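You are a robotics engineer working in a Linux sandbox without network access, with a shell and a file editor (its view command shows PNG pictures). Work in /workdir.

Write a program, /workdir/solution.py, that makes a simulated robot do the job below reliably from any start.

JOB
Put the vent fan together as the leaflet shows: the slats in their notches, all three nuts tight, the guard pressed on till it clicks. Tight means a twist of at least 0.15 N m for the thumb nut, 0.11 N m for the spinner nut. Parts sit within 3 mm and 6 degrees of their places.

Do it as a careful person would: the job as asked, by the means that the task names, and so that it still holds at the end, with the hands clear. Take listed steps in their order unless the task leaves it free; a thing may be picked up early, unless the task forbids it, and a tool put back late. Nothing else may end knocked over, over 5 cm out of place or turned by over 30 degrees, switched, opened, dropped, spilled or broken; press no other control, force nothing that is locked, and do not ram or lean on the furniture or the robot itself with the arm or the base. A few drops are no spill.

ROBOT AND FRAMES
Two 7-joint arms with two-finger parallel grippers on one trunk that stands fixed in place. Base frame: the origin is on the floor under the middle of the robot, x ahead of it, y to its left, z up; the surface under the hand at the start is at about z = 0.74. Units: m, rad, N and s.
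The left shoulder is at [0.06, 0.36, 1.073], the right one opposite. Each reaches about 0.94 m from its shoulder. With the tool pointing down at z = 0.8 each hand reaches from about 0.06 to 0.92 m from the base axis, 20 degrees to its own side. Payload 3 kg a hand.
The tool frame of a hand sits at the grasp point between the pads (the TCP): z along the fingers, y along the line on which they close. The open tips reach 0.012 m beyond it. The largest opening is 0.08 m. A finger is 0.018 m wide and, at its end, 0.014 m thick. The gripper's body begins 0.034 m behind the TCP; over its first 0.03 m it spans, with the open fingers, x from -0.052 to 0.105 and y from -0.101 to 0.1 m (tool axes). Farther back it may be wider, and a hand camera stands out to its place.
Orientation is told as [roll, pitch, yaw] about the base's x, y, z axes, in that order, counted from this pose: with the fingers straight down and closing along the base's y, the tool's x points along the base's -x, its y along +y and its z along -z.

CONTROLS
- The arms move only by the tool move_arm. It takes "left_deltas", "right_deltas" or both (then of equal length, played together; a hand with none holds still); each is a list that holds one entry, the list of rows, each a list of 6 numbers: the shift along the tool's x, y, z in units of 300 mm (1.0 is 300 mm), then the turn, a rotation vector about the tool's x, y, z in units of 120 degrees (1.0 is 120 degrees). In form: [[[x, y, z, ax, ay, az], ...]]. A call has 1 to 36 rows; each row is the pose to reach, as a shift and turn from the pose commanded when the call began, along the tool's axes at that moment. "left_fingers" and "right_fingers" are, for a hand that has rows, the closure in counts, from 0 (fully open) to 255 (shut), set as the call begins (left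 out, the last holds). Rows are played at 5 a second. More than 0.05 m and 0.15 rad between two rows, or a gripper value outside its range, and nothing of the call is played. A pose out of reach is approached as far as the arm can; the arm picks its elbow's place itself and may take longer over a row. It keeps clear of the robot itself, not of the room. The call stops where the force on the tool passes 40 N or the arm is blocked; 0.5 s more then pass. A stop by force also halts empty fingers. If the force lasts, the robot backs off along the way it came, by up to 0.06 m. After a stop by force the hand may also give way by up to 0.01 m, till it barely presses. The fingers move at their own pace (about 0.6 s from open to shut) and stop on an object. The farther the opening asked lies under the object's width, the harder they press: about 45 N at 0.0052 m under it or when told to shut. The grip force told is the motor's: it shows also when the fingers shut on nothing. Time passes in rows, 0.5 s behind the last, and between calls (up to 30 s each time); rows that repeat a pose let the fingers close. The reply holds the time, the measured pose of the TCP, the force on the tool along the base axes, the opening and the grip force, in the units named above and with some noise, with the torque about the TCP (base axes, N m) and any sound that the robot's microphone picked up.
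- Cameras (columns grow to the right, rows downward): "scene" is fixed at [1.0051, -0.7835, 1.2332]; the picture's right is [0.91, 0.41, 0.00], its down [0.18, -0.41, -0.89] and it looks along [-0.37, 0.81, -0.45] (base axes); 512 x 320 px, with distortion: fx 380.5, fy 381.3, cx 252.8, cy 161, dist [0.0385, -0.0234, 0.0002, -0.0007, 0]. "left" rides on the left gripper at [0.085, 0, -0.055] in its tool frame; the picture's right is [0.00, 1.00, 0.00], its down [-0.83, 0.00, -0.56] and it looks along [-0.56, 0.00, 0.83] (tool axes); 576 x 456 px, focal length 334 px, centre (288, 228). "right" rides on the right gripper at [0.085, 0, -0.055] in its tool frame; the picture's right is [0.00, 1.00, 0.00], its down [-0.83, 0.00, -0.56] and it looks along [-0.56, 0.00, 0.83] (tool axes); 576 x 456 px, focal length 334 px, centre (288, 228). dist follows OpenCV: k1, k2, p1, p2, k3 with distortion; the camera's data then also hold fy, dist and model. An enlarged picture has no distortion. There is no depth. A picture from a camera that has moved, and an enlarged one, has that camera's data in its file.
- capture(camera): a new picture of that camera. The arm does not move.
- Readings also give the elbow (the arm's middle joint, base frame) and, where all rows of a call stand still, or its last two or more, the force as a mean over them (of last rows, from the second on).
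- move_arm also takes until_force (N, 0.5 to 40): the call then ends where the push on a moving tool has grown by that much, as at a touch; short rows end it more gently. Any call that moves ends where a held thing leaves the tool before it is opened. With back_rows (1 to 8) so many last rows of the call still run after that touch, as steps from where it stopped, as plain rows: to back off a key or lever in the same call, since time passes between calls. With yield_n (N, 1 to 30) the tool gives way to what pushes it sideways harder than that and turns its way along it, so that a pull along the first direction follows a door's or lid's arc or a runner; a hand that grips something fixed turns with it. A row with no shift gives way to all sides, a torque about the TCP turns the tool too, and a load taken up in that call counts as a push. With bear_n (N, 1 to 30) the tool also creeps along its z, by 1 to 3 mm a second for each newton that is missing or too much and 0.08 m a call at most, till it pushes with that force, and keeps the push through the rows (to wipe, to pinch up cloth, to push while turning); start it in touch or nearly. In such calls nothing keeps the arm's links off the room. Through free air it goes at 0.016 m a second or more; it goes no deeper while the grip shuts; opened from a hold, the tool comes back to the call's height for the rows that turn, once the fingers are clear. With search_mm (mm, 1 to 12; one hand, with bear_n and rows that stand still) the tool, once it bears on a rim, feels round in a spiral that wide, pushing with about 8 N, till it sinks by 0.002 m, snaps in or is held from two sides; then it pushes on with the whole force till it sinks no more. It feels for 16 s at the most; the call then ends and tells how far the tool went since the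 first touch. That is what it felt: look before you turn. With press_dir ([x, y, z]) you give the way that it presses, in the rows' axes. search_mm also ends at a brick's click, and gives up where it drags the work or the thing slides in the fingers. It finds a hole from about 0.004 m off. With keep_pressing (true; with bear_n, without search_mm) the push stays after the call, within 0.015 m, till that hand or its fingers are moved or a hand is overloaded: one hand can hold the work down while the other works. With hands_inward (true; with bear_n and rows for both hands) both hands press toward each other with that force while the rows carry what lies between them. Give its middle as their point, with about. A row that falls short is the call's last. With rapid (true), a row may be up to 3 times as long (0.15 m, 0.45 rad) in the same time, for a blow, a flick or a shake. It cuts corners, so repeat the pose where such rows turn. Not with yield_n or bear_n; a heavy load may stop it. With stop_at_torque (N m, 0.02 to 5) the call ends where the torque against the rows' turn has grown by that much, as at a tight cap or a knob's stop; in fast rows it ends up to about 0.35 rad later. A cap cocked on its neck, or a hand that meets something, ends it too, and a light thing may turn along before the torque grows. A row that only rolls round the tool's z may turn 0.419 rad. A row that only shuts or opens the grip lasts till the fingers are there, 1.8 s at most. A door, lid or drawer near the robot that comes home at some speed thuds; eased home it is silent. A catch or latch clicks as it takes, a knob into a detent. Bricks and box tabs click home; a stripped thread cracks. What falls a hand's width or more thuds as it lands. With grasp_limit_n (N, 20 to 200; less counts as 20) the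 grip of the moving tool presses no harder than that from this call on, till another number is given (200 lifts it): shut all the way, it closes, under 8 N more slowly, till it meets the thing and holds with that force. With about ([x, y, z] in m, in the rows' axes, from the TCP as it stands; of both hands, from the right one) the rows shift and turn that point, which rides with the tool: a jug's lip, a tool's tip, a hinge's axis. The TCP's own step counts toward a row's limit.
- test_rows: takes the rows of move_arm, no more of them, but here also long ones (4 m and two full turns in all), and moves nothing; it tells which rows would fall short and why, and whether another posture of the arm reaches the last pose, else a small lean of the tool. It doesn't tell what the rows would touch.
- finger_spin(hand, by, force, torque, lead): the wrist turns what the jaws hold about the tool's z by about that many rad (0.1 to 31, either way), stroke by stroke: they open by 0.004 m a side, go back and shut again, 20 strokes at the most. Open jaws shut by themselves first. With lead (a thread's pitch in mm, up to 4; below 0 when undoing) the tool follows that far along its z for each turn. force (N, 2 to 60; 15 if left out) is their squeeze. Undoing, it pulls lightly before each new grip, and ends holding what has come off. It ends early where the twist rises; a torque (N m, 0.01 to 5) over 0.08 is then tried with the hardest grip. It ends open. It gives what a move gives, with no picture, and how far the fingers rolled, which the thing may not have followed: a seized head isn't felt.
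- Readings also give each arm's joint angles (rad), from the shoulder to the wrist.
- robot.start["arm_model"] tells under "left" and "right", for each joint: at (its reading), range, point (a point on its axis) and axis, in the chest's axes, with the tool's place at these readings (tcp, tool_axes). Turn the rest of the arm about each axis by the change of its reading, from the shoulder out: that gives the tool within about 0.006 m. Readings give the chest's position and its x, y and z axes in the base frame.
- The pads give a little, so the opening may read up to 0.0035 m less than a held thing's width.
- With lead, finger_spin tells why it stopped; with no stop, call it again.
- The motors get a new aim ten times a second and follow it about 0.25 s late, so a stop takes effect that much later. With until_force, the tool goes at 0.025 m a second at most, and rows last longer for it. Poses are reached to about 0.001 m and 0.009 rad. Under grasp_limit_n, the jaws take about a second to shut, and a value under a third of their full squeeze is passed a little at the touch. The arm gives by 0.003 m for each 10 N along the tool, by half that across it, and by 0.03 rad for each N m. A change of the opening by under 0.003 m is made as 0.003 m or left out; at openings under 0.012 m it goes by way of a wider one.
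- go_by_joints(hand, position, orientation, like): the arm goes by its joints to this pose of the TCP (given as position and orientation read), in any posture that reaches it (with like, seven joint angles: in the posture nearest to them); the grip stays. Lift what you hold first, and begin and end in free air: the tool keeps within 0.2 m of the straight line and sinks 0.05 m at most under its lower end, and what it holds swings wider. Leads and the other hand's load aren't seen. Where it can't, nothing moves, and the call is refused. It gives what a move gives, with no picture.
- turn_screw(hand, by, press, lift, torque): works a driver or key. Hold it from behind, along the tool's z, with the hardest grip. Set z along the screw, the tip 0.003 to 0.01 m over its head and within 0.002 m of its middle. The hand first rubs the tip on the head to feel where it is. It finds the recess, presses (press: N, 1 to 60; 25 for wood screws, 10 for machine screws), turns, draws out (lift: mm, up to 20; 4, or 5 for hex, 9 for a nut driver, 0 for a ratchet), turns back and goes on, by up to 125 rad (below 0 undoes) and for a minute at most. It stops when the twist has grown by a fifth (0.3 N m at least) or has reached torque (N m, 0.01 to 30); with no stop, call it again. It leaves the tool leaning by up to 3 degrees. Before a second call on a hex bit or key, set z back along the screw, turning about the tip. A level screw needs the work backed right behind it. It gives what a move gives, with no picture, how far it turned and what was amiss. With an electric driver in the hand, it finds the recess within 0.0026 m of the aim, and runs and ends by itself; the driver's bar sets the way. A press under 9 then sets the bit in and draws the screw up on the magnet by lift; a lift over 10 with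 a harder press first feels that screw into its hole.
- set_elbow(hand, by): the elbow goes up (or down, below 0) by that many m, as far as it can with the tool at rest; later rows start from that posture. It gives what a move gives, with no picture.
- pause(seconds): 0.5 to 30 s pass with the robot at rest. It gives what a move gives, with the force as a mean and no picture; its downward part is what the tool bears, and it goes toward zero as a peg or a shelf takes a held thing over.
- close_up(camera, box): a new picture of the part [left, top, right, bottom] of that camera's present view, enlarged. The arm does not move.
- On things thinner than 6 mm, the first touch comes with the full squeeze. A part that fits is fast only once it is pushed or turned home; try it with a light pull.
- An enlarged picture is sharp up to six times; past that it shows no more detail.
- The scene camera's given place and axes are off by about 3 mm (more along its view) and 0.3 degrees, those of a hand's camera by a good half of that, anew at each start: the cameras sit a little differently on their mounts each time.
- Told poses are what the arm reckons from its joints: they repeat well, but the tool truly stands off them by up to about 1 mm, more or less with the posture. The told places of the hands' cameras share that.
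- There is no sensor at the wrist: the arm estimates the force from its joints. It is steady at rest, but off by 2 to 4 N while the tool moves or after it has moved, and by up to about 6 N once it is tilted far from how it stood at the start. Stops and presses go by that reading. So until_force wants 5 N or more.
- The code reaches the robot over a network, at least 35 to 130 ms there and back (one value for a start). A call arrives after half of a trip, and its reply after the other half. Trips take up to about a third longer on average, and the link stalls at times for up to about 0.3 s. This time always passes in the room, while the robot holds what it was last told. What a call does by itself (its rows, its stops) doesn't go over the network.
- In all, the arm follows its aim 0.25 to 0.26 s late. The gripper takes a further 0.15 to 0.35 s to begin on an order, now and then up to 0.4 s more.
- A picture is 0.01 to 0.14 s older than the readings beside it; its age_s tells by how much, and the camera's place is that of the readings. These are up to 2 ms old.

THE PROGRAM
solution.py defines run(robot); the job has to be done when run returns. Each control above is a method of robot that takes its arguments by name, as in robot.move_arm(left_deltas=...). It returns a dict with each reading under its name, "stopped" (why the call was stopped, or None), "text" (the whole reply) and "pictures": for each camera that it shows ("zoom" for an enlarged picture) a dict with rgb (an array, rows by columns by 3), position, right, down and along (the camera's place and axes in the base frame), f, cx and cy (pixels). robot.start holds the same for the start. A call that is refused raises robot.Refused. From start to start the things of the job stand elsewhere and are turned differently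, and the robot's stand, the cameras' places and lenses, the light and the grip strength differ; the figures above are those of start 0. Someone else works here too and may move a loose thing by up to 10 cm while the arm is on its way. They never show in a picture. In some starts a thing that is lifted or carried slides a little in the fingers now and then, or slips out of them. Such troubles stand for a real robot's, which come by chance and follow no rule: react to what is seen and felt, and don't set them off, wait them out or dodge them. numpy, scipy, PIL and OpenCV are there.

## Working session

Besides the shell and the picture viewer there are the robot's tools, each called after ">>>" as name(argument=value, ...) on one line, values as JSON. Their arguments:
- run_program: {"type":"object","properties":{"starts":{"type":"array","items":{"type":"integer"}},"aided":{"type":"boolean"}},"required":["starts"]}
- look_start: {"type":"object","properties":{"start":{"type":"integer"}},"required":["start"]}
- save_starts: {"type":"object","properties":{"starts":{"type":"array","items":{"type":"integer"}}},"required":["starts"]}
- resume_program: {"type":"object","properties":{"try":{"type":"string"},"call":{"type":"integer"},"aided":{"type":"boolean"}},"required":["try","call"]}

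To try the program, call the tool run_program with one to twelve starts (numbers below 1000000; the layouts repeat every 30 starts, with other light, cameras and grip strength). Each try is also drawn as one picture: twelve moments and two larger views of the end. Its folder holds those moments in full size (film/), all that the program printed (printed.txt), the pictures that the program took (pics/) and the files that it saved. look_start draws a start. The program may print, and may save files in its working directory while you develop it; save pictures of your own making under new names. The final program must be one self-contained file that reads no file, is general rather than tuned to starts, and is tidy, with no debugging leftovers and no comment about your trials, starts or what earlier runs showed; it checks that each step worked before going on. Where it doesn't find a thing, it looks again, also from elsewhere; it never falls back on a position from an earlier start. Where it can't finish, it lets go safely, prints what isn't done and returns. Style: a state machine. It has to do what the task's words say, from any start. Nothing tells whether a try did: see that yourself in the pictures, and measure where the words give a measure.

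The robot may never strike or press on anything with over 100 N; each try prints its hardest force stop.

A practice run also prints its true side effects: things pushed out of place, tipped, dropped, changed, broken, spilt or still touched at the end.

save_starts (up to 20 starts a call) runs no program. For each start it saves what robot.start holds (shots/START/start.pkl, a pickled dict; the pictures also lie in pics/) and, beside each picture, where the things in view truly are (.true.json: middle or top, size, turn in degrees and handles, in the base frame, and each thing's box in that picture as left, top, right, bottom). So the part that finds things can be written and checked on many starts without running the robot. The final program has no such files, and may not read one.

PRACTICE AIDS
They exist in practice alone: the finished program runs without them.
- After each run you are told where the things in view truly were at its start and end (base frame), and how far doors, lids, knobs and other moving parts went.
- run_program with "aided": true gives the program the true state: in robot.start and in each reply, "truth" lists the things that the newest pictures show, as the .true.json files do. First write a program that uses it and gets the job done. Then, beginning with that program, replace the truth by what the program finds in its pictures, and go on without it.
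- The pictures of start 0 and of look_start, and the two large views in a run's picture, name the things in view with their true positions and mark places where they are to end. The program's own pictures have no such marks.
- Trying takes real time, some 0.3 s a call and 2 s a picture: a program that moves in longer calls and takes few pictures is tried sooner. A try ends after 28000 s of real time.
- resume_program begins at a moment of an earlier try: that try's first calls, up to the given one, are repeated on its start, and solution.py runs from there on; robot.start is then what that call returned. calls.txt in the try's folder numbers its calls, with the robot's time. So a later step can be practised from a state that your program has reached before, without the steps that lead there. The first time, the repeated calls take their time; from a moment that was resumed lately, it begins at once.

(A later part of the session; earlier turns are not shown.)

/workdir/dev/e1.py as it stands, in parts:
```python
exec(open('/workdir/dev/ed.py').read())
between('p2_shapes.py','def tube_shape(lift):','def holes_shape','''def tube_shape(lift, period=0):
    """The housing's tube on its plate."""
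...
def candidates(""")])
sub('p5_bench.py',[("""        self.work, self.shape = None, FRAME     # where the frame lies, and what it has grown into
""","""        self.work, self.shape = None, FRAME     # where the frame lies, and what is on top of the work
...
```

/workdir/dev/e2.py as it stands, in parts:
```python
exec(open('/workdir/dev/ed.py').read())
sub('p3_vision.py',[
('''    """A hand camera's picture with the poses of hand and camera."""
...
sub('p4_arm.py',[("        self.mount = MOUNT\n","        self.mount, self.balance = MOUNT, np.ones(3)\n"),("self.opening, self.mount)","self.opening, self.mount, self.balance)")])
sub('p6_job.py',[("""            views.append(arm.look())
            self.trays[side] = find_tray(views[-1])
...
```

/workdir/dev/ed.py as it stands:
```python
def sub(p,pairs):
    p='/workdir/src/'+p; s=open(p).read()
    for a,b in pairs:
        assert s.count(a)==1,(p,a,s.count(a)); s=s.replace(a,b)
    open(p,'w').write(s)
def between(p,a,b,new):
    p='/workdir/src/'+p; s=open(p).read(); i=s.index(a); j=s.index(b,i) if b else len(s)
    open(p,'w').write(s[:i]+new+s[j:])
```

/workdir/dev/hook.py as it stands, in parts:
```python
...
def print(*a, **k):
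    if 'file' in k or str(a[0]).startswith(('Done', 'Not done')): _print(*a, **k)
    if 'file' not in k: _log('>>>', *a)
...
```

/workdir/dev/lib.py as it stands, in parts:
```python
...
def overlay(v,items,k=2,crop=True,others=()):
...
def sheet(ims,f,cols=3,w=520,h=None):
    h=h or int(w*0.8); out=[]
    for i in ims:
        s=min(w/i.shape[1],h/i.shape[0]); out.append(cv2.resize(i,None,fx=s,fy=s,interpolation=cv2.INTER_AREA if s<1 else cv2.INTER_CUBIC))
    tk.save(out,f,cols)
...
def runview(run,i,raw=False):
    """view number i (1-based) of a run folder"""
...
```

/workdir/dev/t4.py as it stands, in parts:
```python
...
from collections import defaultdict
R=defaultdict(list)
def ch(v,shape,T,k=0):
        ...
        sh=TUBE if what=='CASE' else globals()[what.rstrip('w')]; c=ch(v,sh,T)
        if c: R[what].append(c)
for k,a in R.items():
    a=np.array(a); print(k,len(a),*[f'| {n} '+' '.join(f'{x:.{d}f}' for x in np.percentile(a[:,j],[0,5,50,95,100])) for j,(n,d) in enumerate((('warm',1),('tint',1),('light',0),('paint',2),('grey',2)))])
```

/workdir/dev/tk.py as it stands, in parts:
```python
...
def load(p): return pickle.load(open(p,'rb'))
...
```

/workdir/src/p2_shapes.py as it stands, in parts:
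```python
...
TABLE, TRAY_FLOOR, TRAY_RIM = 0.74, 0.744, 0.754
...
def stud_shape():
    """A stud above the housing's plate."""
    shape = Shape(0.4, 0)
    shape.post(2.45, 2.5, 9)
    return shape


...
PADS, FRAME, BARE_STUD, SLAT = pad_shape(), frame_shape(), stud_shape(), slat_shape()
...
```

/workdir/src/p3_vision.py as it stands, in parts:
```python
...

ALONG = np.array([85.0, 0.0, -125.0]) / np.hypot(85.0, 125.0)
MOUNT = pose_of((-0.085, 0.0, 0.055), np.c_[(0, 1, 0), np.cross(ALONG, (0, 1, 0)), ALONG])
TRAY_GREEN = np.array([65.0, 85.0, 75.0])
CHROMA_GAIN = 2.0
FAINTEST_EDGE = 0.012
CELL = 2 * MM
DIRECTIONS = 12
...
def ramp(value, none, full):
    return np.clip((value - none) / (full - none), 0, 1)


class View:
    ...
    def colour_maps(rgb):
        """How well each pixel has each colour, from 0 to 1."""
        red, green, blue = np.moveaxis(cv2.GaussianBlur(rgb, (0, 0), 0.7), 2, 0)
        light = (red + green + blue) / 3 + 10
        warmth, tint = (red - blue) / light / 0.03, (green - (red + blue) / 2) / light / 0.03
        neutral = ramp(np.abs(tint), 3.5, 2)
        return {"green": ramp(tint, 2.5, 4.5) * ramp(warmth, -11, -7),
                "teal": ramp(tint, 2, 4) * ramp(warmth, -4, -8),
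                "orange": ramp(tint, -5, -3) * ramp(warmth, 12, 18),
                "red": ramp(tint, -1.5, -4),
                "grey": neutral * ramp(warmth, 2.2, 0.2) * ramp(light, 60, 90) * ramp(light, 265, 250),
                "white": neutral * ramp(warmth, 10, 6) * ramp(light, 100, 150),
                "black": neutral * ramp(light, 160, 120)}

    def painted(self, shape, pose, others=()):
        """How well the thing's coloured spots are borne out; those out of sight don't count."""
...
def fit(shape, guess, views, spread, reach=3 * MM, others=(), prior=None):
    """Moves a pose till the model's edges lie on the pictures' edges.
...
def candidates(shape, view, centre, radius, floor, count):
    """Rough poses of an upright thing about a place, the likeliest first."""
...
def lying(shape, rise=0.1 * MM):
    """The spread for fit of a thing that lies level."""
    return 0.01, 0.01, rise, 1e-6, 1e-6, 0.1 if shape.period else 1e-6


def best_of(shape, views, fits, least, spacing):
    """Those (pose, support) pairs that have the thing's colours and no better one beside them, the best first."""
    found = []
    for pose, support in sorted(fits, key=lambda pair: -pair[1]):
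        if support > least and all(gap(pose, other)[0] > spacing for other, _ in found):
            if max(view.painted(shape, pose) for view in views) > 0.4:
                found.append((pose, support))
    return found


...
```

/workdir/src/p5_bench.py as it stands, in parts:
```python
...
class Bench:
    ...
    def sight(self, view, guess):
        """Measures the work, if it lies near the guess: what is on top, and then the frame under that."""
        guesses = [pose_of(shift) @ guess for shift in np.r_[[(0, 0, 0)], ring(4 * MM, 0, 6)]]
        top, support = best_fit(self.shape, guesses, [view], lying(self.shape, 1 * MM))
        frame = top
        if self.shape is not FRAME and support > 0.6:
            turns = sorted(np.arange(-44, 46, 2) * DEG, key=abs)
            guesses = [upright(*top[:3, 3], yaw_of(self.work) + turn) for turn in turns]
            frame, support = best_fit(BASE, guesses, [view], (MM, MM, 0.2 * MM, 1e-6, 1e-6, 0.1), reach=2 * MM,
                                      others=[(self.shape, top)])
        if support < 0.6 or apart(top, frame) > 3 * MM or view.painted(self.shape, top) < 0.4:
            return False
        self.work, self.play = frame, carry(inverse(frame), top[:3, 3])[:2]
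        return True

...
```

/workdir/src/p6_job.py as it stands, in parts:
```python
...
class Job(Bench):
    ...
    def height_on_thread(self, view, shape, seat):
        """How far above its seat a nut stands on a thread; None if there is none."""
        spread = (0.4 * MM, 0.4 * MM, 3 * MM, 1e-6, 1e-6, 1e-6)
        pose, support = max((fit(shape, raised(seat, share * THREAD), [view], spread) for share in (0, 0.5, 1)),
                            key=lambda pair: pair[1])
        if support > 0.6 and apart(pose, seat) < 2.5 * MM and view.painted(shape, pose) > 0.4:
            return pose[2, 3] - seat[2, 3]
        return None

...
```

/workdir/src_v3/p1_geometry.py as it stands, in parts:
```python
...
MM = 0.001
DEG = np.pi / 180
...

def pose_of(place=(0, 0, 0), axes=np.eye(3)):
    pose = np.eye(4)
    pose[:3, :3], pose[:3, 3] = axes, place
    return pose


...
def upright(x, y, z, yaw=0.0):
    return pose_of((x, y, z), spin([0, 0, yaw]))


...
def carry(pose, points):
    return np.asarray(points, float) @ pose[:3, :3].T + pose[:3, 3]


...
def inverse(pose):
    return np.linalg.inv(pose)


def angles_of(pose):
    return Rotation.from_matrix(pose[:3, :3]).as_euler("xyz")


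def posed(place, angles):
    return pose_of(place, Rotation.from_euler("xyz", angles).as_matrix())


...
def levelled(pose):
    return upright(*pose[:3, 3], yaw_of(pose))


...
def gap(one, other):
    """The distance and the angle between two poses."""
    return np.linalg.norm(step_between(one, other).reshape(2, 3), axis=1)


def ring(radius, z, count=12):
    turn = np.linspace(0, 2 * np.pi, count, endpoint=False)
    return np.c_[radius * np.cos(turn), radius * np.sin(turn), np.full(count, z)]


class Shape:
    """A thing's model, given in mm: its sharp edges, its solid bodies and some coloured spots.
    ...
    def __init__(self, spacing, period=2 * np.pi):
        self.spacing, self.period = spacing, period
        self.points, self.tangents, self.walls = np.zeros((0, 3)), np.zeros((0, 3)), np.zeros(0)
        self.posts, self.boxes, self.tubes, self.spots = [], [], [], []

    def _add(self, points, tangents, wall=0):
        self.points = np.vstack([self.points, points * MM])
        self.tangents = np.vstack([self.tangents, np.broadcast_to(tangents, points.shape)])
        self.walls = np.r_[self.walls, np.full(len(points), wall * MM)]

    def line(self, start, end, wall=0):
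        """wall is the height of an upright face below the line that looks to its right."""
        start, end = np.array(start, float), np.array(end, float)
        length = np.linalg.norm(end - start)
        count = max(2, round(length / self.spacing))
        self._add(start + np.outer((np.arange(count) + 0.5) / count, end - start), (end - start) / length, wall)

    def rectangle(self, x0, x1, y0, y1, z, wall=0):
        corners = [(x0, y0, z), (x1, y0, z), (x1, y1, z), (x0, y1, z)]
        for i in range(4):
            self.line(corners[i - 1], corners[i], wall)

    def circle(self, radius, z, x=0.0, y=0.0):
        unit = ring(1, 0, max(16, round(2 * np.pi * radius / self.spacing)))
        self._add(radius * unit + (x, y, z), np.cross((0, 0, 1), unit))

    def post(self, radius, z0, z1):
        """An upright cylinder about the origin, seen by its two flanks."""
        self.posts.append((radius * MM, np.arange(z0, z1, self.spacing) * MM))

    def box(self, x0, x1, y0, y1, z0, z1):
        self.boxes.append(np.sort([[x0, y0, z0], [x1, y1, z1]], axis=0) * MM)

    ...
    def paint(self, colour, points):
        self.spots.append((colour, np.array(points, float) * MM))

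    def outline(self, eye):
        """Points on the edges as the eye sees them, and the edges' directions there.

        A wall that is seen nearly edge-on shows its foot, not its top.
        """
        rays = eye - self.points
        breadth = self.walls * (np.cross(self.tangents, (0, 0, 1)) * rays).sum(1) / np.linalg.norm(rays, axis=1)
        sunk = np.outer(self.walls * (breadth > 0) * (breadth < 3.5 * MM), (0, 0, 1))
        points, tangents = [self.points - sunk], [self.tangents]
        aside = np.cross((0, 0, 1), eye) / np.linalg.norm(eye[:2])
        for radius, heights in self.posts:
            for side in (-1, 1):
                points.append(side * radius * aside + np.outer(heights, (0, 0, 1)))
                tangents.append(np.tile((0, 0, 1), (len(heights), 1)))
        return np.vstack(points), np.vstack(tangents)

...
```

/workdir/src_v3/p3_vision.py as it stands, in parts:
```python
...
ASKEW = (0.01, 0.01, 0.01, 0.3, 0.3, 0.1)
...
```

```bash
cd /workdir && python - <<'E'
exec(open('/workdir/dev/ed.py').read())
sub('p3_vision.py',[("[65.0, 85.0, 75.0]","[68.7, 85.0, 71.3]"),('ramp(warmth, 2.2, 0.2) * ramp(light, 60, 90) * ramp(light, 265, 250)','ramp(warmth, 1.2, -0.6) * ramp(light, 60, 90) * ramp(light, 258, 240)')])
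s=open('dev/t4.py').read()
s=s.replace("if c: R[what].append(c)","if c: R[what].append(c)\n        if c and c[3]<.5: W.append(overlay(v,[(sh,T)],k=3)); print(run,i,what,np.round(c,2))").replace("R=defaultdict(list)","R=defaultdict(list); W=[]")+"\nsheet(W[:8],'/workdir/pics/a.png',4,400)\n"
open('dev/t4.py','w').write(s)
E
python dev/t4.py
```

```text
029_start11 4 FRAME [  1.63   0.81 260.76   0.44   0.  ]
029_start11 123 SLAT [  1.44   0.22 118.26   0.5    0.5 ]
030_start30 2 FRAME [  0.    -0.08 264.79   0.44   0.  ]
030_start31 2 FRAME [ -0.03   0.01 264.93   0.36   0.  ]
030_start31 4 FRAME [ -0.03   0.01 264.93   0.32   0.  ]
030_start40 2 FRAME [  2.04   0.33 233.75   0.48   0.  ]
030_start41 2 FRAME [  1.8    0.25 245.17   0.45   0.  ]
030_start41 4 FRAME [ -0.07   0.03 264.82   0.42   0.  ]
030_start42 2 FRAME [  2.04   0.32 253.31   0.47   0.  ]
030_start62 67 WHEEL [ -7.52   2.77 188.7    0.23   0.64]
FRAME 85 | warm -1.8 -0.1 2.1 3.6 4.0 | tint -1.1 -0.6 0.0 0.8 1.2 | light 192 209 236 265 265 | paint 0.32 0.44 0.79 0.91 0.98 | grey 0.00 0.00 0.00 0.48 0.64
SLAT 167 | warm -3.3 -2.4 -1.3 -0.7 1.4 | tint -1.4 -1.3 -0.3 0.1 0.8 | light 118 133 166 203 234 | paint 0.50 0.97 1.00 1.00 1.00 | grey 0.50 0.97 1.00 1.00 1.00
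SLATw 156 | warm -3.1 -2.2 -1.5 -0.5 -0.3 | tint -1.4 -1.2 -0.2 0.3 0.8 | light 118 129 153 193 218 | paint 0.79 0.88 1.00 1.00 1.00 | grey 0.79 0.88 1.00 1.00 1.00
CASE 144 | warm -0.2 1.7 3.3 5.4 6.1 | tint -0.5 -0.1 0.5 1.7 1.9 | light 150 169 196 237 265 | paint 0.74 0.92 1.00 1.00 1.00 | grey 0.00 0.00 0.00 0.04 0.47
HOUSING 44 | warm 0.2 1.4 3.0 5.4 6.3 | tint -0.5 -0.3 1.0 1.6 1.6 | light 167 171 210 245 258 | paint 0.80 0.90 1.00 1.00 1.00 | grey 0.00 0.00 0.00 0.08 0.12
NUT 82 | warm -2.0 -1.6 -0.6 0.5 0.9 | tint -1.3 -0.9 0.0 0.7 0.8 | light 61 65 86 112 117 | paint 1.00 1.00 1.00 1.00 1.00 | grey 0.05 0.10 0.57 1.00 1.00
WHEEL 80 | warm -25.2 -24.2 -22.1 -9.6 -7.0 | tint 2.8 3.7 9.1 10.3 10.9 | light 119 121 144 189 220 | paint 0.23 0.83 1.00 1.00 1.00 | grey 0.00 0.00 0.00 0.03 0.64
SPINNER 16 | warm 17.2 20.2 25.1 27.5 27.8 | tint -1.9 -1.8 -0.5 0.7 0.9 | light 144 157 173 198 201 | paint 0.61 0.71 0.83 0.92 0.95 | grey 0.00 0.00 0.00 0.00 0.00
GUARD 16 | warm -0.0 0.1 1.1 1.7 2.5 | tint -1.3 -1.0 -0.1 0.5 0.9 | light 204 207 232 254 264 | paint 1.00 1.00 1.00 1.00 1.00 | grey 0.00 0.00 0.06 0.21 0.27
```

View /workdir/pics/a.png

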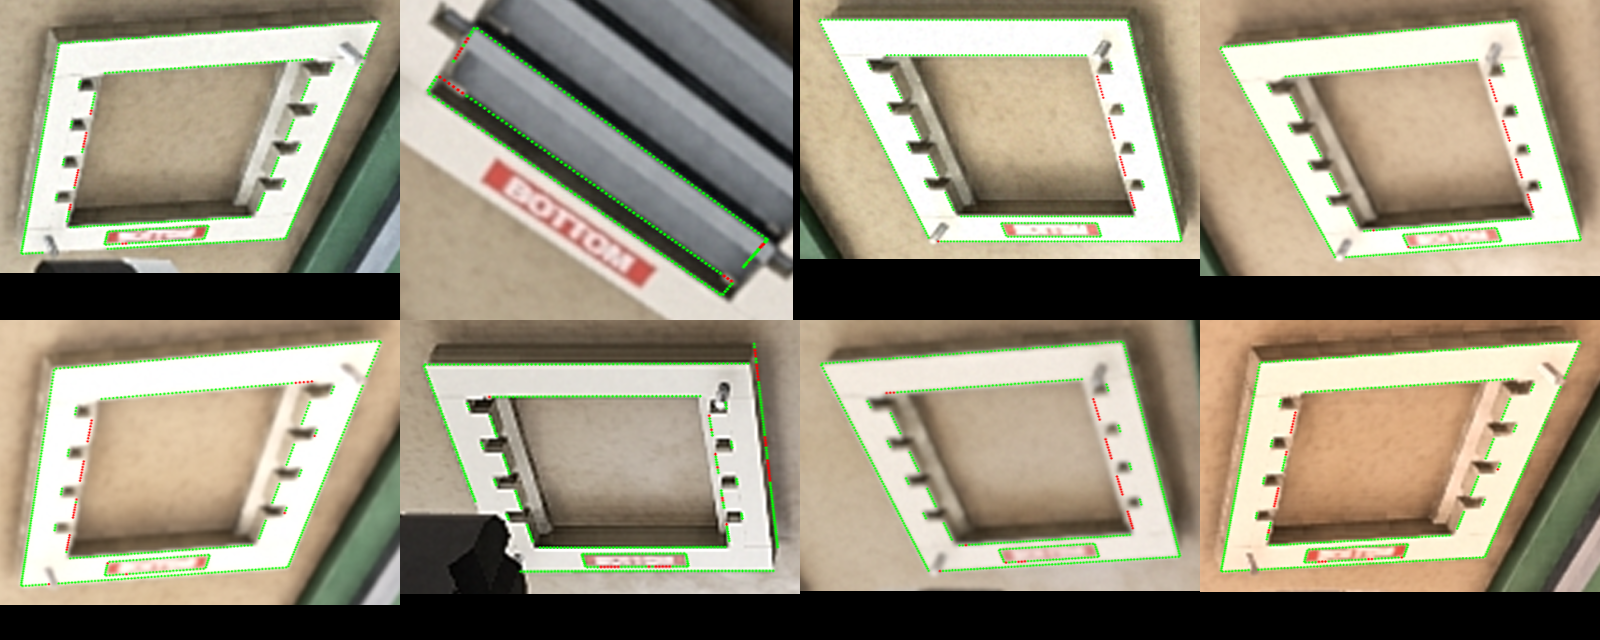

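```bash
cd /workdir && cat > dev/e3.py <<'E'
exec(open('/workdir/dev/ed.py').read())
sub('p3_vision.py',[('"teal": ramp(tint, 2, 4) * ramp(warmth, -4, -8)','"teal": ramp(tint, 1.5, 3) * ramp(warmth, -4, -7)'),
('"orange": ramp(tint, -5, -3) * ramp(warmth, 12, 18)','"orange": ramp(tint, -5, -3) * ramp(warmth, 12, 16)'),
("for view in views) > 0.4:","for view in views) > FAINTEST_PAINT:"),("FAINTEST_EDGE = 0.012\n","FAINTEST_EDGE, FAINTEST_PAINT = 0.012, 0.2\n")])
sub('p5_bench.py',[("view.painted(self.shape, top) < 0.4","view.painted(self.shape, top) < FAINTEST_PAINT")])
sub('p6_job.py',[("view.painted(shape, pose) > 0.4","view.painted(shape, pose) > FAINTEST_PAINT")])
sub('p1_geometry.py',[('''    def post(self, radius, z0, z1):
        """An upright cylinder about the origin, seen by its two flanks."""
        self.posts.append((radius * MM, np.arange(z0, z1, self.spacing) * MM))
''','''    def rod(self, radius, start, end):
        """A cylinder, seen by its two flanks."""
        count = round(np.linalg.norm(np.subtract(end, start)) / self.spacing)
        self.rods.append((radius * MM, np.linspace(start, end, count) * MM))
'''),("self.posts, self.boxes","self.rods, self.boxes"),
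('''        aside = np.cross((0, 0, 1), eye) / np.linalg.norm(eye[:2])
        for radius, heights in self.posts:
            for side in (-1, 1):
                points.append(side * radius * aside + np.outer(heights, (0, 0, 1)))
                tangents.append(np.tile((0, 0, 1), (len(heights), 1)))
''','''        for radius, axis in self.rods:
            along = unit(axis[-1] - axis[0])
            for side in (-1, 1):
                points.append(axis + side * radius * unit(np.cross(along, eye - axis[0])))
                tangents.append(np.tile(along, (len(axis), 1)))
'''),
("def pose_of(","def unit(vector):\n    return vector / np.linalg.norm(vector)\n\n\ndef pose_of("),
('''        unit = ring(1, 0, max(16, round(2 * np.pi * radius / self.spacing)))
        self._add(radius * unit + (x, y, z), np.cross((0, 0, 1), unit))''','''        spokes = ring(1, 0, max(16, round(2 * np.pi * radius / self.spacing)))
        self._add(radius * spokes + (x, y, z), np.cross((0, 0, 1), spokes))'''),
])
sub('p3_vision.py',[("np.array([85.0, 0.0, -125.0]) / np.hypot(85.0, 125.0)","unit(np.array([85.0, 0.0, -125.0]))")])
sub('p2_shapes.py',[("shape.post(2.45, 2.5, 9)","shape.rod(2.45, (0, 0, 2.5), (0, 0, 8.9))")])
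E
python dev/e3.py
cat > dev/drops.py <<'E'
exec(open('/workdir/dev/s4.py').read().split("if __name__")[0])
def dropcases(pat,name='slat',shape='SLAT'):
    out=[]
    for d in sorted(glob.glob('/workdir/runs/'+pat)):
        run=d.split('/')[-1]; L=open(d+'/log.txt').read().split('\n'); armed=None
        for i,l in enumerate(L):
            if l.startswith('DROPPED '+name) or ('held thing left' in l and l.startswith('>>>')): armed=i
            m=re.match(rf'\s+askew {shape} v=\[(\d+), (\d+)\]',l)
            if m and armed is not None:
                hand=[x for x in L[:armed] if x.startswith('#') and ' p=' in x][-1]; p=np.array([float(x)/1000 for x in re.search(r'p=\[([^]]*)\]',hand)[1].split(',')])
                c=[re.search(r'\[([^]]*)\] (\S+) (\S+)',x) for x in L[max(0,armed-14):i] if 'TRUTH' in x and name in x]
                c=[(np.array([float(a) for a in x[1].split(',')]),float(x[2]),float(x[3])) for x in c]
                c=[x for x in c if np.linalg.norm(x[0][:2]-p[:2])<.09]
                fr=[x for x in L[:i] if re.match(r'\s+fit FRAME',x)][-1]; f=[float(x) for x in re.search(r'\] ([-\d. ]+) q',fr)[1].split()]
                if c: out.append((run,int(m[1]),int(m[2]),p,c,upright(f[0]*MM,f[1]*MM,TABLE,f[5]*DEG)))
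                armed=None
    return out
E
cat > dev/t5.py <<'E'
exec(open('/workdir/dev/drops.py').read())
def full():
    s=Shape(1.5)
    s.rectangle(-55,55,-3.8,3.8,9); s.rectangle(-55,55,-3.8,22.2,0); s.line((-55,22.2,1.5),(55,22.2,1.5))
    for side in (-1,1):
        s.line((side*55,6,1.5),(side*55,22,1.5)); s.rod(2.7,(side*56,0,4.5),(side*63.5,0,4.5))
        s.line((side*64,-2,4.5),(side*64,2,4.5))
    s.box(-55,55,-3.8,3.8,0,9); s.box(-55,55,0,22.2,0,1.5); s.box(-63.5,63.5,-1.9,1.9,2.6,6.4)
    s.paint("grey",[(x,y,z) for x in (-48,-24,0,24,48) for y,z in ((0,9),(17,1.5))])
    return s
FULL=full()
if __name__=='__main__':
  for d in sorted(glob.glob('/workdir/runs/030_start*'))[:12]:
    run=d.split('/')[-1]; L=open(d+'/log.txt').read(); o=[]
    for i,p,q in re.findall(r'fit SLAT v=\[(\d+)\] ([-\d. ]+) q=([\d.]+)',L):
        if float(q)<.8 or len(o)>=9 or i in [x[0] for x in o]: continue
        v=runview(run,int(i)); p=[float(x) for x in p.split()]; T=posed(np.array(p[:3])*MM,np.radians(p[3:]))
        U,s=fit(FULL,T,[v],lying(FULL)); o.append((i,f'{float(q)*100:.0f}>{s*100:.0f}({gap(T,U)[0]*1e3:.1f})'))
    print(run[-2:],*[x[1] for x in o])
E
python dev/t5.py
```

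```text
30 100>98(0.1) 85>84(0.1) 91>92(0.1) 97>96(0.1) 97>93(0.1) 99>94(0.1) 100>95(0.1) 84>86(0.0) 95>94(0.0)
31 100>96(0.1) 90>88(0.1) 85>82(0.0) 83>83(0.0) 97>86(0.1) 97>85(0.1) 100>97(0.0) 88>86(0.1) 82>79(0.0)
33 100>95(0.0) 90>86(0.1) 85>86(0.0) 96>91(0.0) 96>92(0.1) 100>98(0.1) 84>81(0.1) 87>88(0.0) 96>87(0.0)
35 95>95(0.1) 87>85(0.1) 88>84(0.1)
36 98>93(0.1) 88>87(0.0) 95>95(0.0) 98>97(0.1) 97>94(0.0) 99>90(0.0) 98>96(0.1) 80>80(0.0) 80>92(0.1)
39 95>93(0.1) 81>78(0.1) 84>84(0.0) 90>81(0.1) 93>80(0.0) 96>94(0.1) 80>81(0.0) 88>83(0.0) 85>86(0.0)
40 100>94(0.1) 95>92(0.1) 90>89(0.0) 99>95(0.1) 96>93(0.0) 100>93(0.0) 93>91(0.1) 89>88(0.0) 98>97(0.1)
41 99>95(0.2) 95>93(0.1) 83>82(0.1) 96>83(0.1) 96>82(0.1) 97>95(0.1) 86>84(0.1) 82>82(0.0) 96>78(0.0)
42 100>97(0.1) 80>80(0.0) 86>83(0.1) 85>86(0.0) 90>80(0.1) 90>81(0.1) 100>96(0.1) 83>83(0.1) 81>81(0.1)
43 99>95(0.0) 88>87(0.1) 95>85(0.1) 96>84(0.1) 96>93(0.1) 85>84(0.0) 85>84(0.1) 84>84(0.0) 95>82(0.1)
44 99>94(0.1) 87>84(0.0) 81>81(0.1) 85>85(0.0) 93>77(0.0) 93>77(0.1) 97>93(0.1) 82>80(0.0) 81>81(0.0)
62 100>97(0.1) 92>91(0.0) 98>90(0.0) 98>90(0.0) 100>98(0.1) 88>87(0.1) 98>97(0.0) 99>89(0.0) 98>88(0.2)
```

```bash
cd /workdir && cat > dev/t6.py <<'E'
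exec(open('/workdir/dev/t5.py').read().split("if __name__=='__main__':\n  for d")[0])
import time
MID=pose_of((0,9.2*MM,4.5*MM))
ATT=[MID@posed((0,0,0),(r*DEG,p*DEG,h))@inverse(MID) for h in (0,np.pi) for r in (0,45,90,155,180,-45) for p in (0,12,-12)]
def search(views,centre,radius):
    floors=TABLE+MM*np.array([2,14,26])
    guesses=[g for f in floors for v in views for g in candidates(SLAT,v,centre,radius,f,3)]
    rough=[fit(FULL,g,views,ASKEW,5*MM) for g in guesses]
    R=best_of(FULL,views,rough,.2,8*MM)[:6]
    fits=[fit(FULL,levelled(p@MID)@inverse(MID)@a,views,ASKEW,5*MM) for p,_ in R for a in ATT]
    return rough+fits
C=dropcases('029_*')+dropcases('030_start35')+dropcases('028_*'); out=[]
for run,a,b,p,c,W in C:
    views=[runview(run,a),runview(run,b)]; t=time.time(); F=search(views,p[:2],.12); out.append(F)
    print(run,a,len(F),f'{time.time()-t:.0f}s',flush=True) if 0 else None
pickle.dump((C,out),open('/workdir/dev/askew.pkl','wb'))
E
time python dev/t6.py
cat > dev/t7.py <<'E'
exec(open('/workdir/dev/t5.py').read().split("if __name__=='__main__':\n  for d")[0])
C,out=pickle.load(open('/workdir/dev/askew.pkl','rb')); ims=[]
for n,((run,a,b,p,c,W),F) in enumerate(zip(C,out)):
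    views=[runview(run,a),runview(run,b)]; tr=c[-1]
    F=[(T,q,min(v.painted(FULL,T) for v in views),carry(T,(0,9.2*MM,4.5*MM))) for T,q in F if q>.4]; F.sort(key=lambda f:-f[1])
    near=[f for f in F if np.linalg.norm(f[3][:2]-tr[0][:2])<.012]; o=f'{n} {run[-7:]}:{a} true t{tr[2]:.0f} z{tr[0][2]*1e3:.0f} |'; kept=[]
    for f in near:
        if all(gap(f[0],k[0])[1]>25*DEG for k in kept) and len(kept)<3: kept.append(f); e=angles_of(f[0])/DEG; o+=f' r{e[0]:.0f} p{e[1]:.0f} z{f[3][2]*1e3:.0f} q{f[1]:.2f} c{f[2]:.1f};'
    print(o)
    ims.append(overlay(views[0],[(FULL,kept[0][0])],k=3) if kept else views[0].rgb)
sheet(ims,'/workdir/pics/a.png',6,300)
E
python dev/t7.py
```

```text
0 _start0:12 true t0 z751 | r166 p1 z752 q0.78 c1.0; r1 p-1 z752 q0.77 c1.0; r-5 p0 z761 q0.73 c0.5;
1 _start0:21 true t0 z745 | r2 p0 z743 q0.96 c1.0; r166 p1 z739 q0.86 c1.0; r-168 p-1 z738 q0.75 c1.0;
2 _start0:37 true t9 z755 | r3 p8 z756 q0.93 c1.0; r169 p9 z752 q0.85 c1.0; r-171 p-10 z751 q0.79 c1.0;
3 _start0:60 true t5 z756 | r1 p-4 z756 q0.85 c1.0; r-178 p-2 z756 q0.74 c1.0; r151 p-2 z757 q0.72 c1.0;
4 _start1:26 true t0 z749 | r1 p-0 z748 q0.92 c1.0; r-172 p-1 z745 q0.79 c1.0; r169 p-1 z745 q0.79 c1.0;
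5 _start1:35 true t0 z749 | r1 p1 z750 q0.91 c1.0; r166 p1 z748 q0.73 c1.0; r-49 p-15 z747 q0.62 c0.8;
6 start10:39 true t90 z769 |
7 start11:26 true t2 z760 |
8 start11:57 true t13 z758 | r5 p13 z759 q0.92 c1.0; r-173 p-13 z752 q0.74 c1.0; r171 p13 z753 q0.74 c1.0;
9 start11:85 true t0 z749 | r2 p1 z750 q0.91 c1.0; r168 p1 z746 q0.74 c1.0; r139 p1 z737 q0.72 c1.0;
10 start11:159 true t12 z756 | r13 p-5 z756 q0.96 c1.0; r170 p5 z750 q0.77 c1.0; r-169 p-2 z753 q0.62 c1.0;
11 start12:19 true t1 z760 | r1 p-1 z760 q0.97 c1.0; r166 p-1 z754 q0.85 c1.0; r129 p1 z749 q0.76 c1.0;
12 start12:28 true t0 z749 | r1 p0 z749 q0.97 c1.0; r168 p-1 z741 q0.79 c1.0; r168 p1 z746 q0.78 c1.0;
13 start12:37 true t5 z756 | r2 p4 z755 q0.90 c1.0; r9 p-4 z755 q0.73 c1.0; r-39 p4 z750 q0.68 c1.0;
14 start12:46 true t0 z749 | r2 p-0 z747 q0.97 c1.0; r169 p1 z744 q0.79 c1.0; r161 p-0 z738 q0.75 c1.0;
15 start12:55 true t171 z754 | r-171 p-6 z754 q0.96 c1.0; r157 p7 z754 q0.85 c1.0; r-16 p6 z763 q0.77 c1.0;
16 _start3:19 true t156 z752 |
17 _start3:82 true t0 z796 | r178 p1 z752 q0.80 c1.0; r1 p3 z753 q0.79 c0.9; r34 p-1 z757 q0.78 c0.5;
18 _start3:91 true t0 z749 | r2 p0 z747 q0.91 c1.0; r-173 p-1 z743 q0.85 c1.0; r170 p1 z744 q0.83 c1.0;
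19 _start3:100 true t0 z761 | r1 p0 z759 q0.95 c1.0; r167 p3 z755 q0.73 c1.0; r-180 p1 z754 q0.73 c1.0;
20 _start3:116 true t13 z757 |
21 _start5:12 true t14 z758 | r179 p9 z751 q0.88 c1.0; r13 p10 z755 q0.81 c1.0; r138 p-10 z746 q0.74 c1.0;
22 _start5:21 true t90 z753 | r93 p-0 z751 q0.88 c0.0; r-59 p-2 z758 q0.65 c0.0; r171 p-1 z745 q0.64 c1.0;
23 _start9:19 true t5 z754 | r0 p5 z755 q0.89 c1.0; r165 p4 z753 q0.79 c1.0; r176 p-2 z756 q0.67 c1.0;
24 _start9:28 true t78 z764 | r167 p-2 z773 q0.68 c1.0; r4 p-1 z777 q0.62 c0.3; r-169 p-1 z770 q0.61 c1.0;
25 _start9:85 true t9 z754 | r6 p9 z756 q0.93 c1.0; r171 p5 z752 q0.76 c1.0; r-174 p-9 z750 q0.72 c1.0;
26 start35:12 true t180 z745 | r179 p1 z747 q0.87 c1.0; r155 p1 z743 q0.77 c1.0; r-178 p-1 z748 q0.76 c1.0;
27 _start8:26 true t12 z758 | r5 p11 z759 q0.91 c0.8; r172 p11 z754 q0.88 c1.0; r-173 p-11 z754 q0.77 c1.0;
real	5m3.895s
user	5m3.958s
sys	0m0.290s
```

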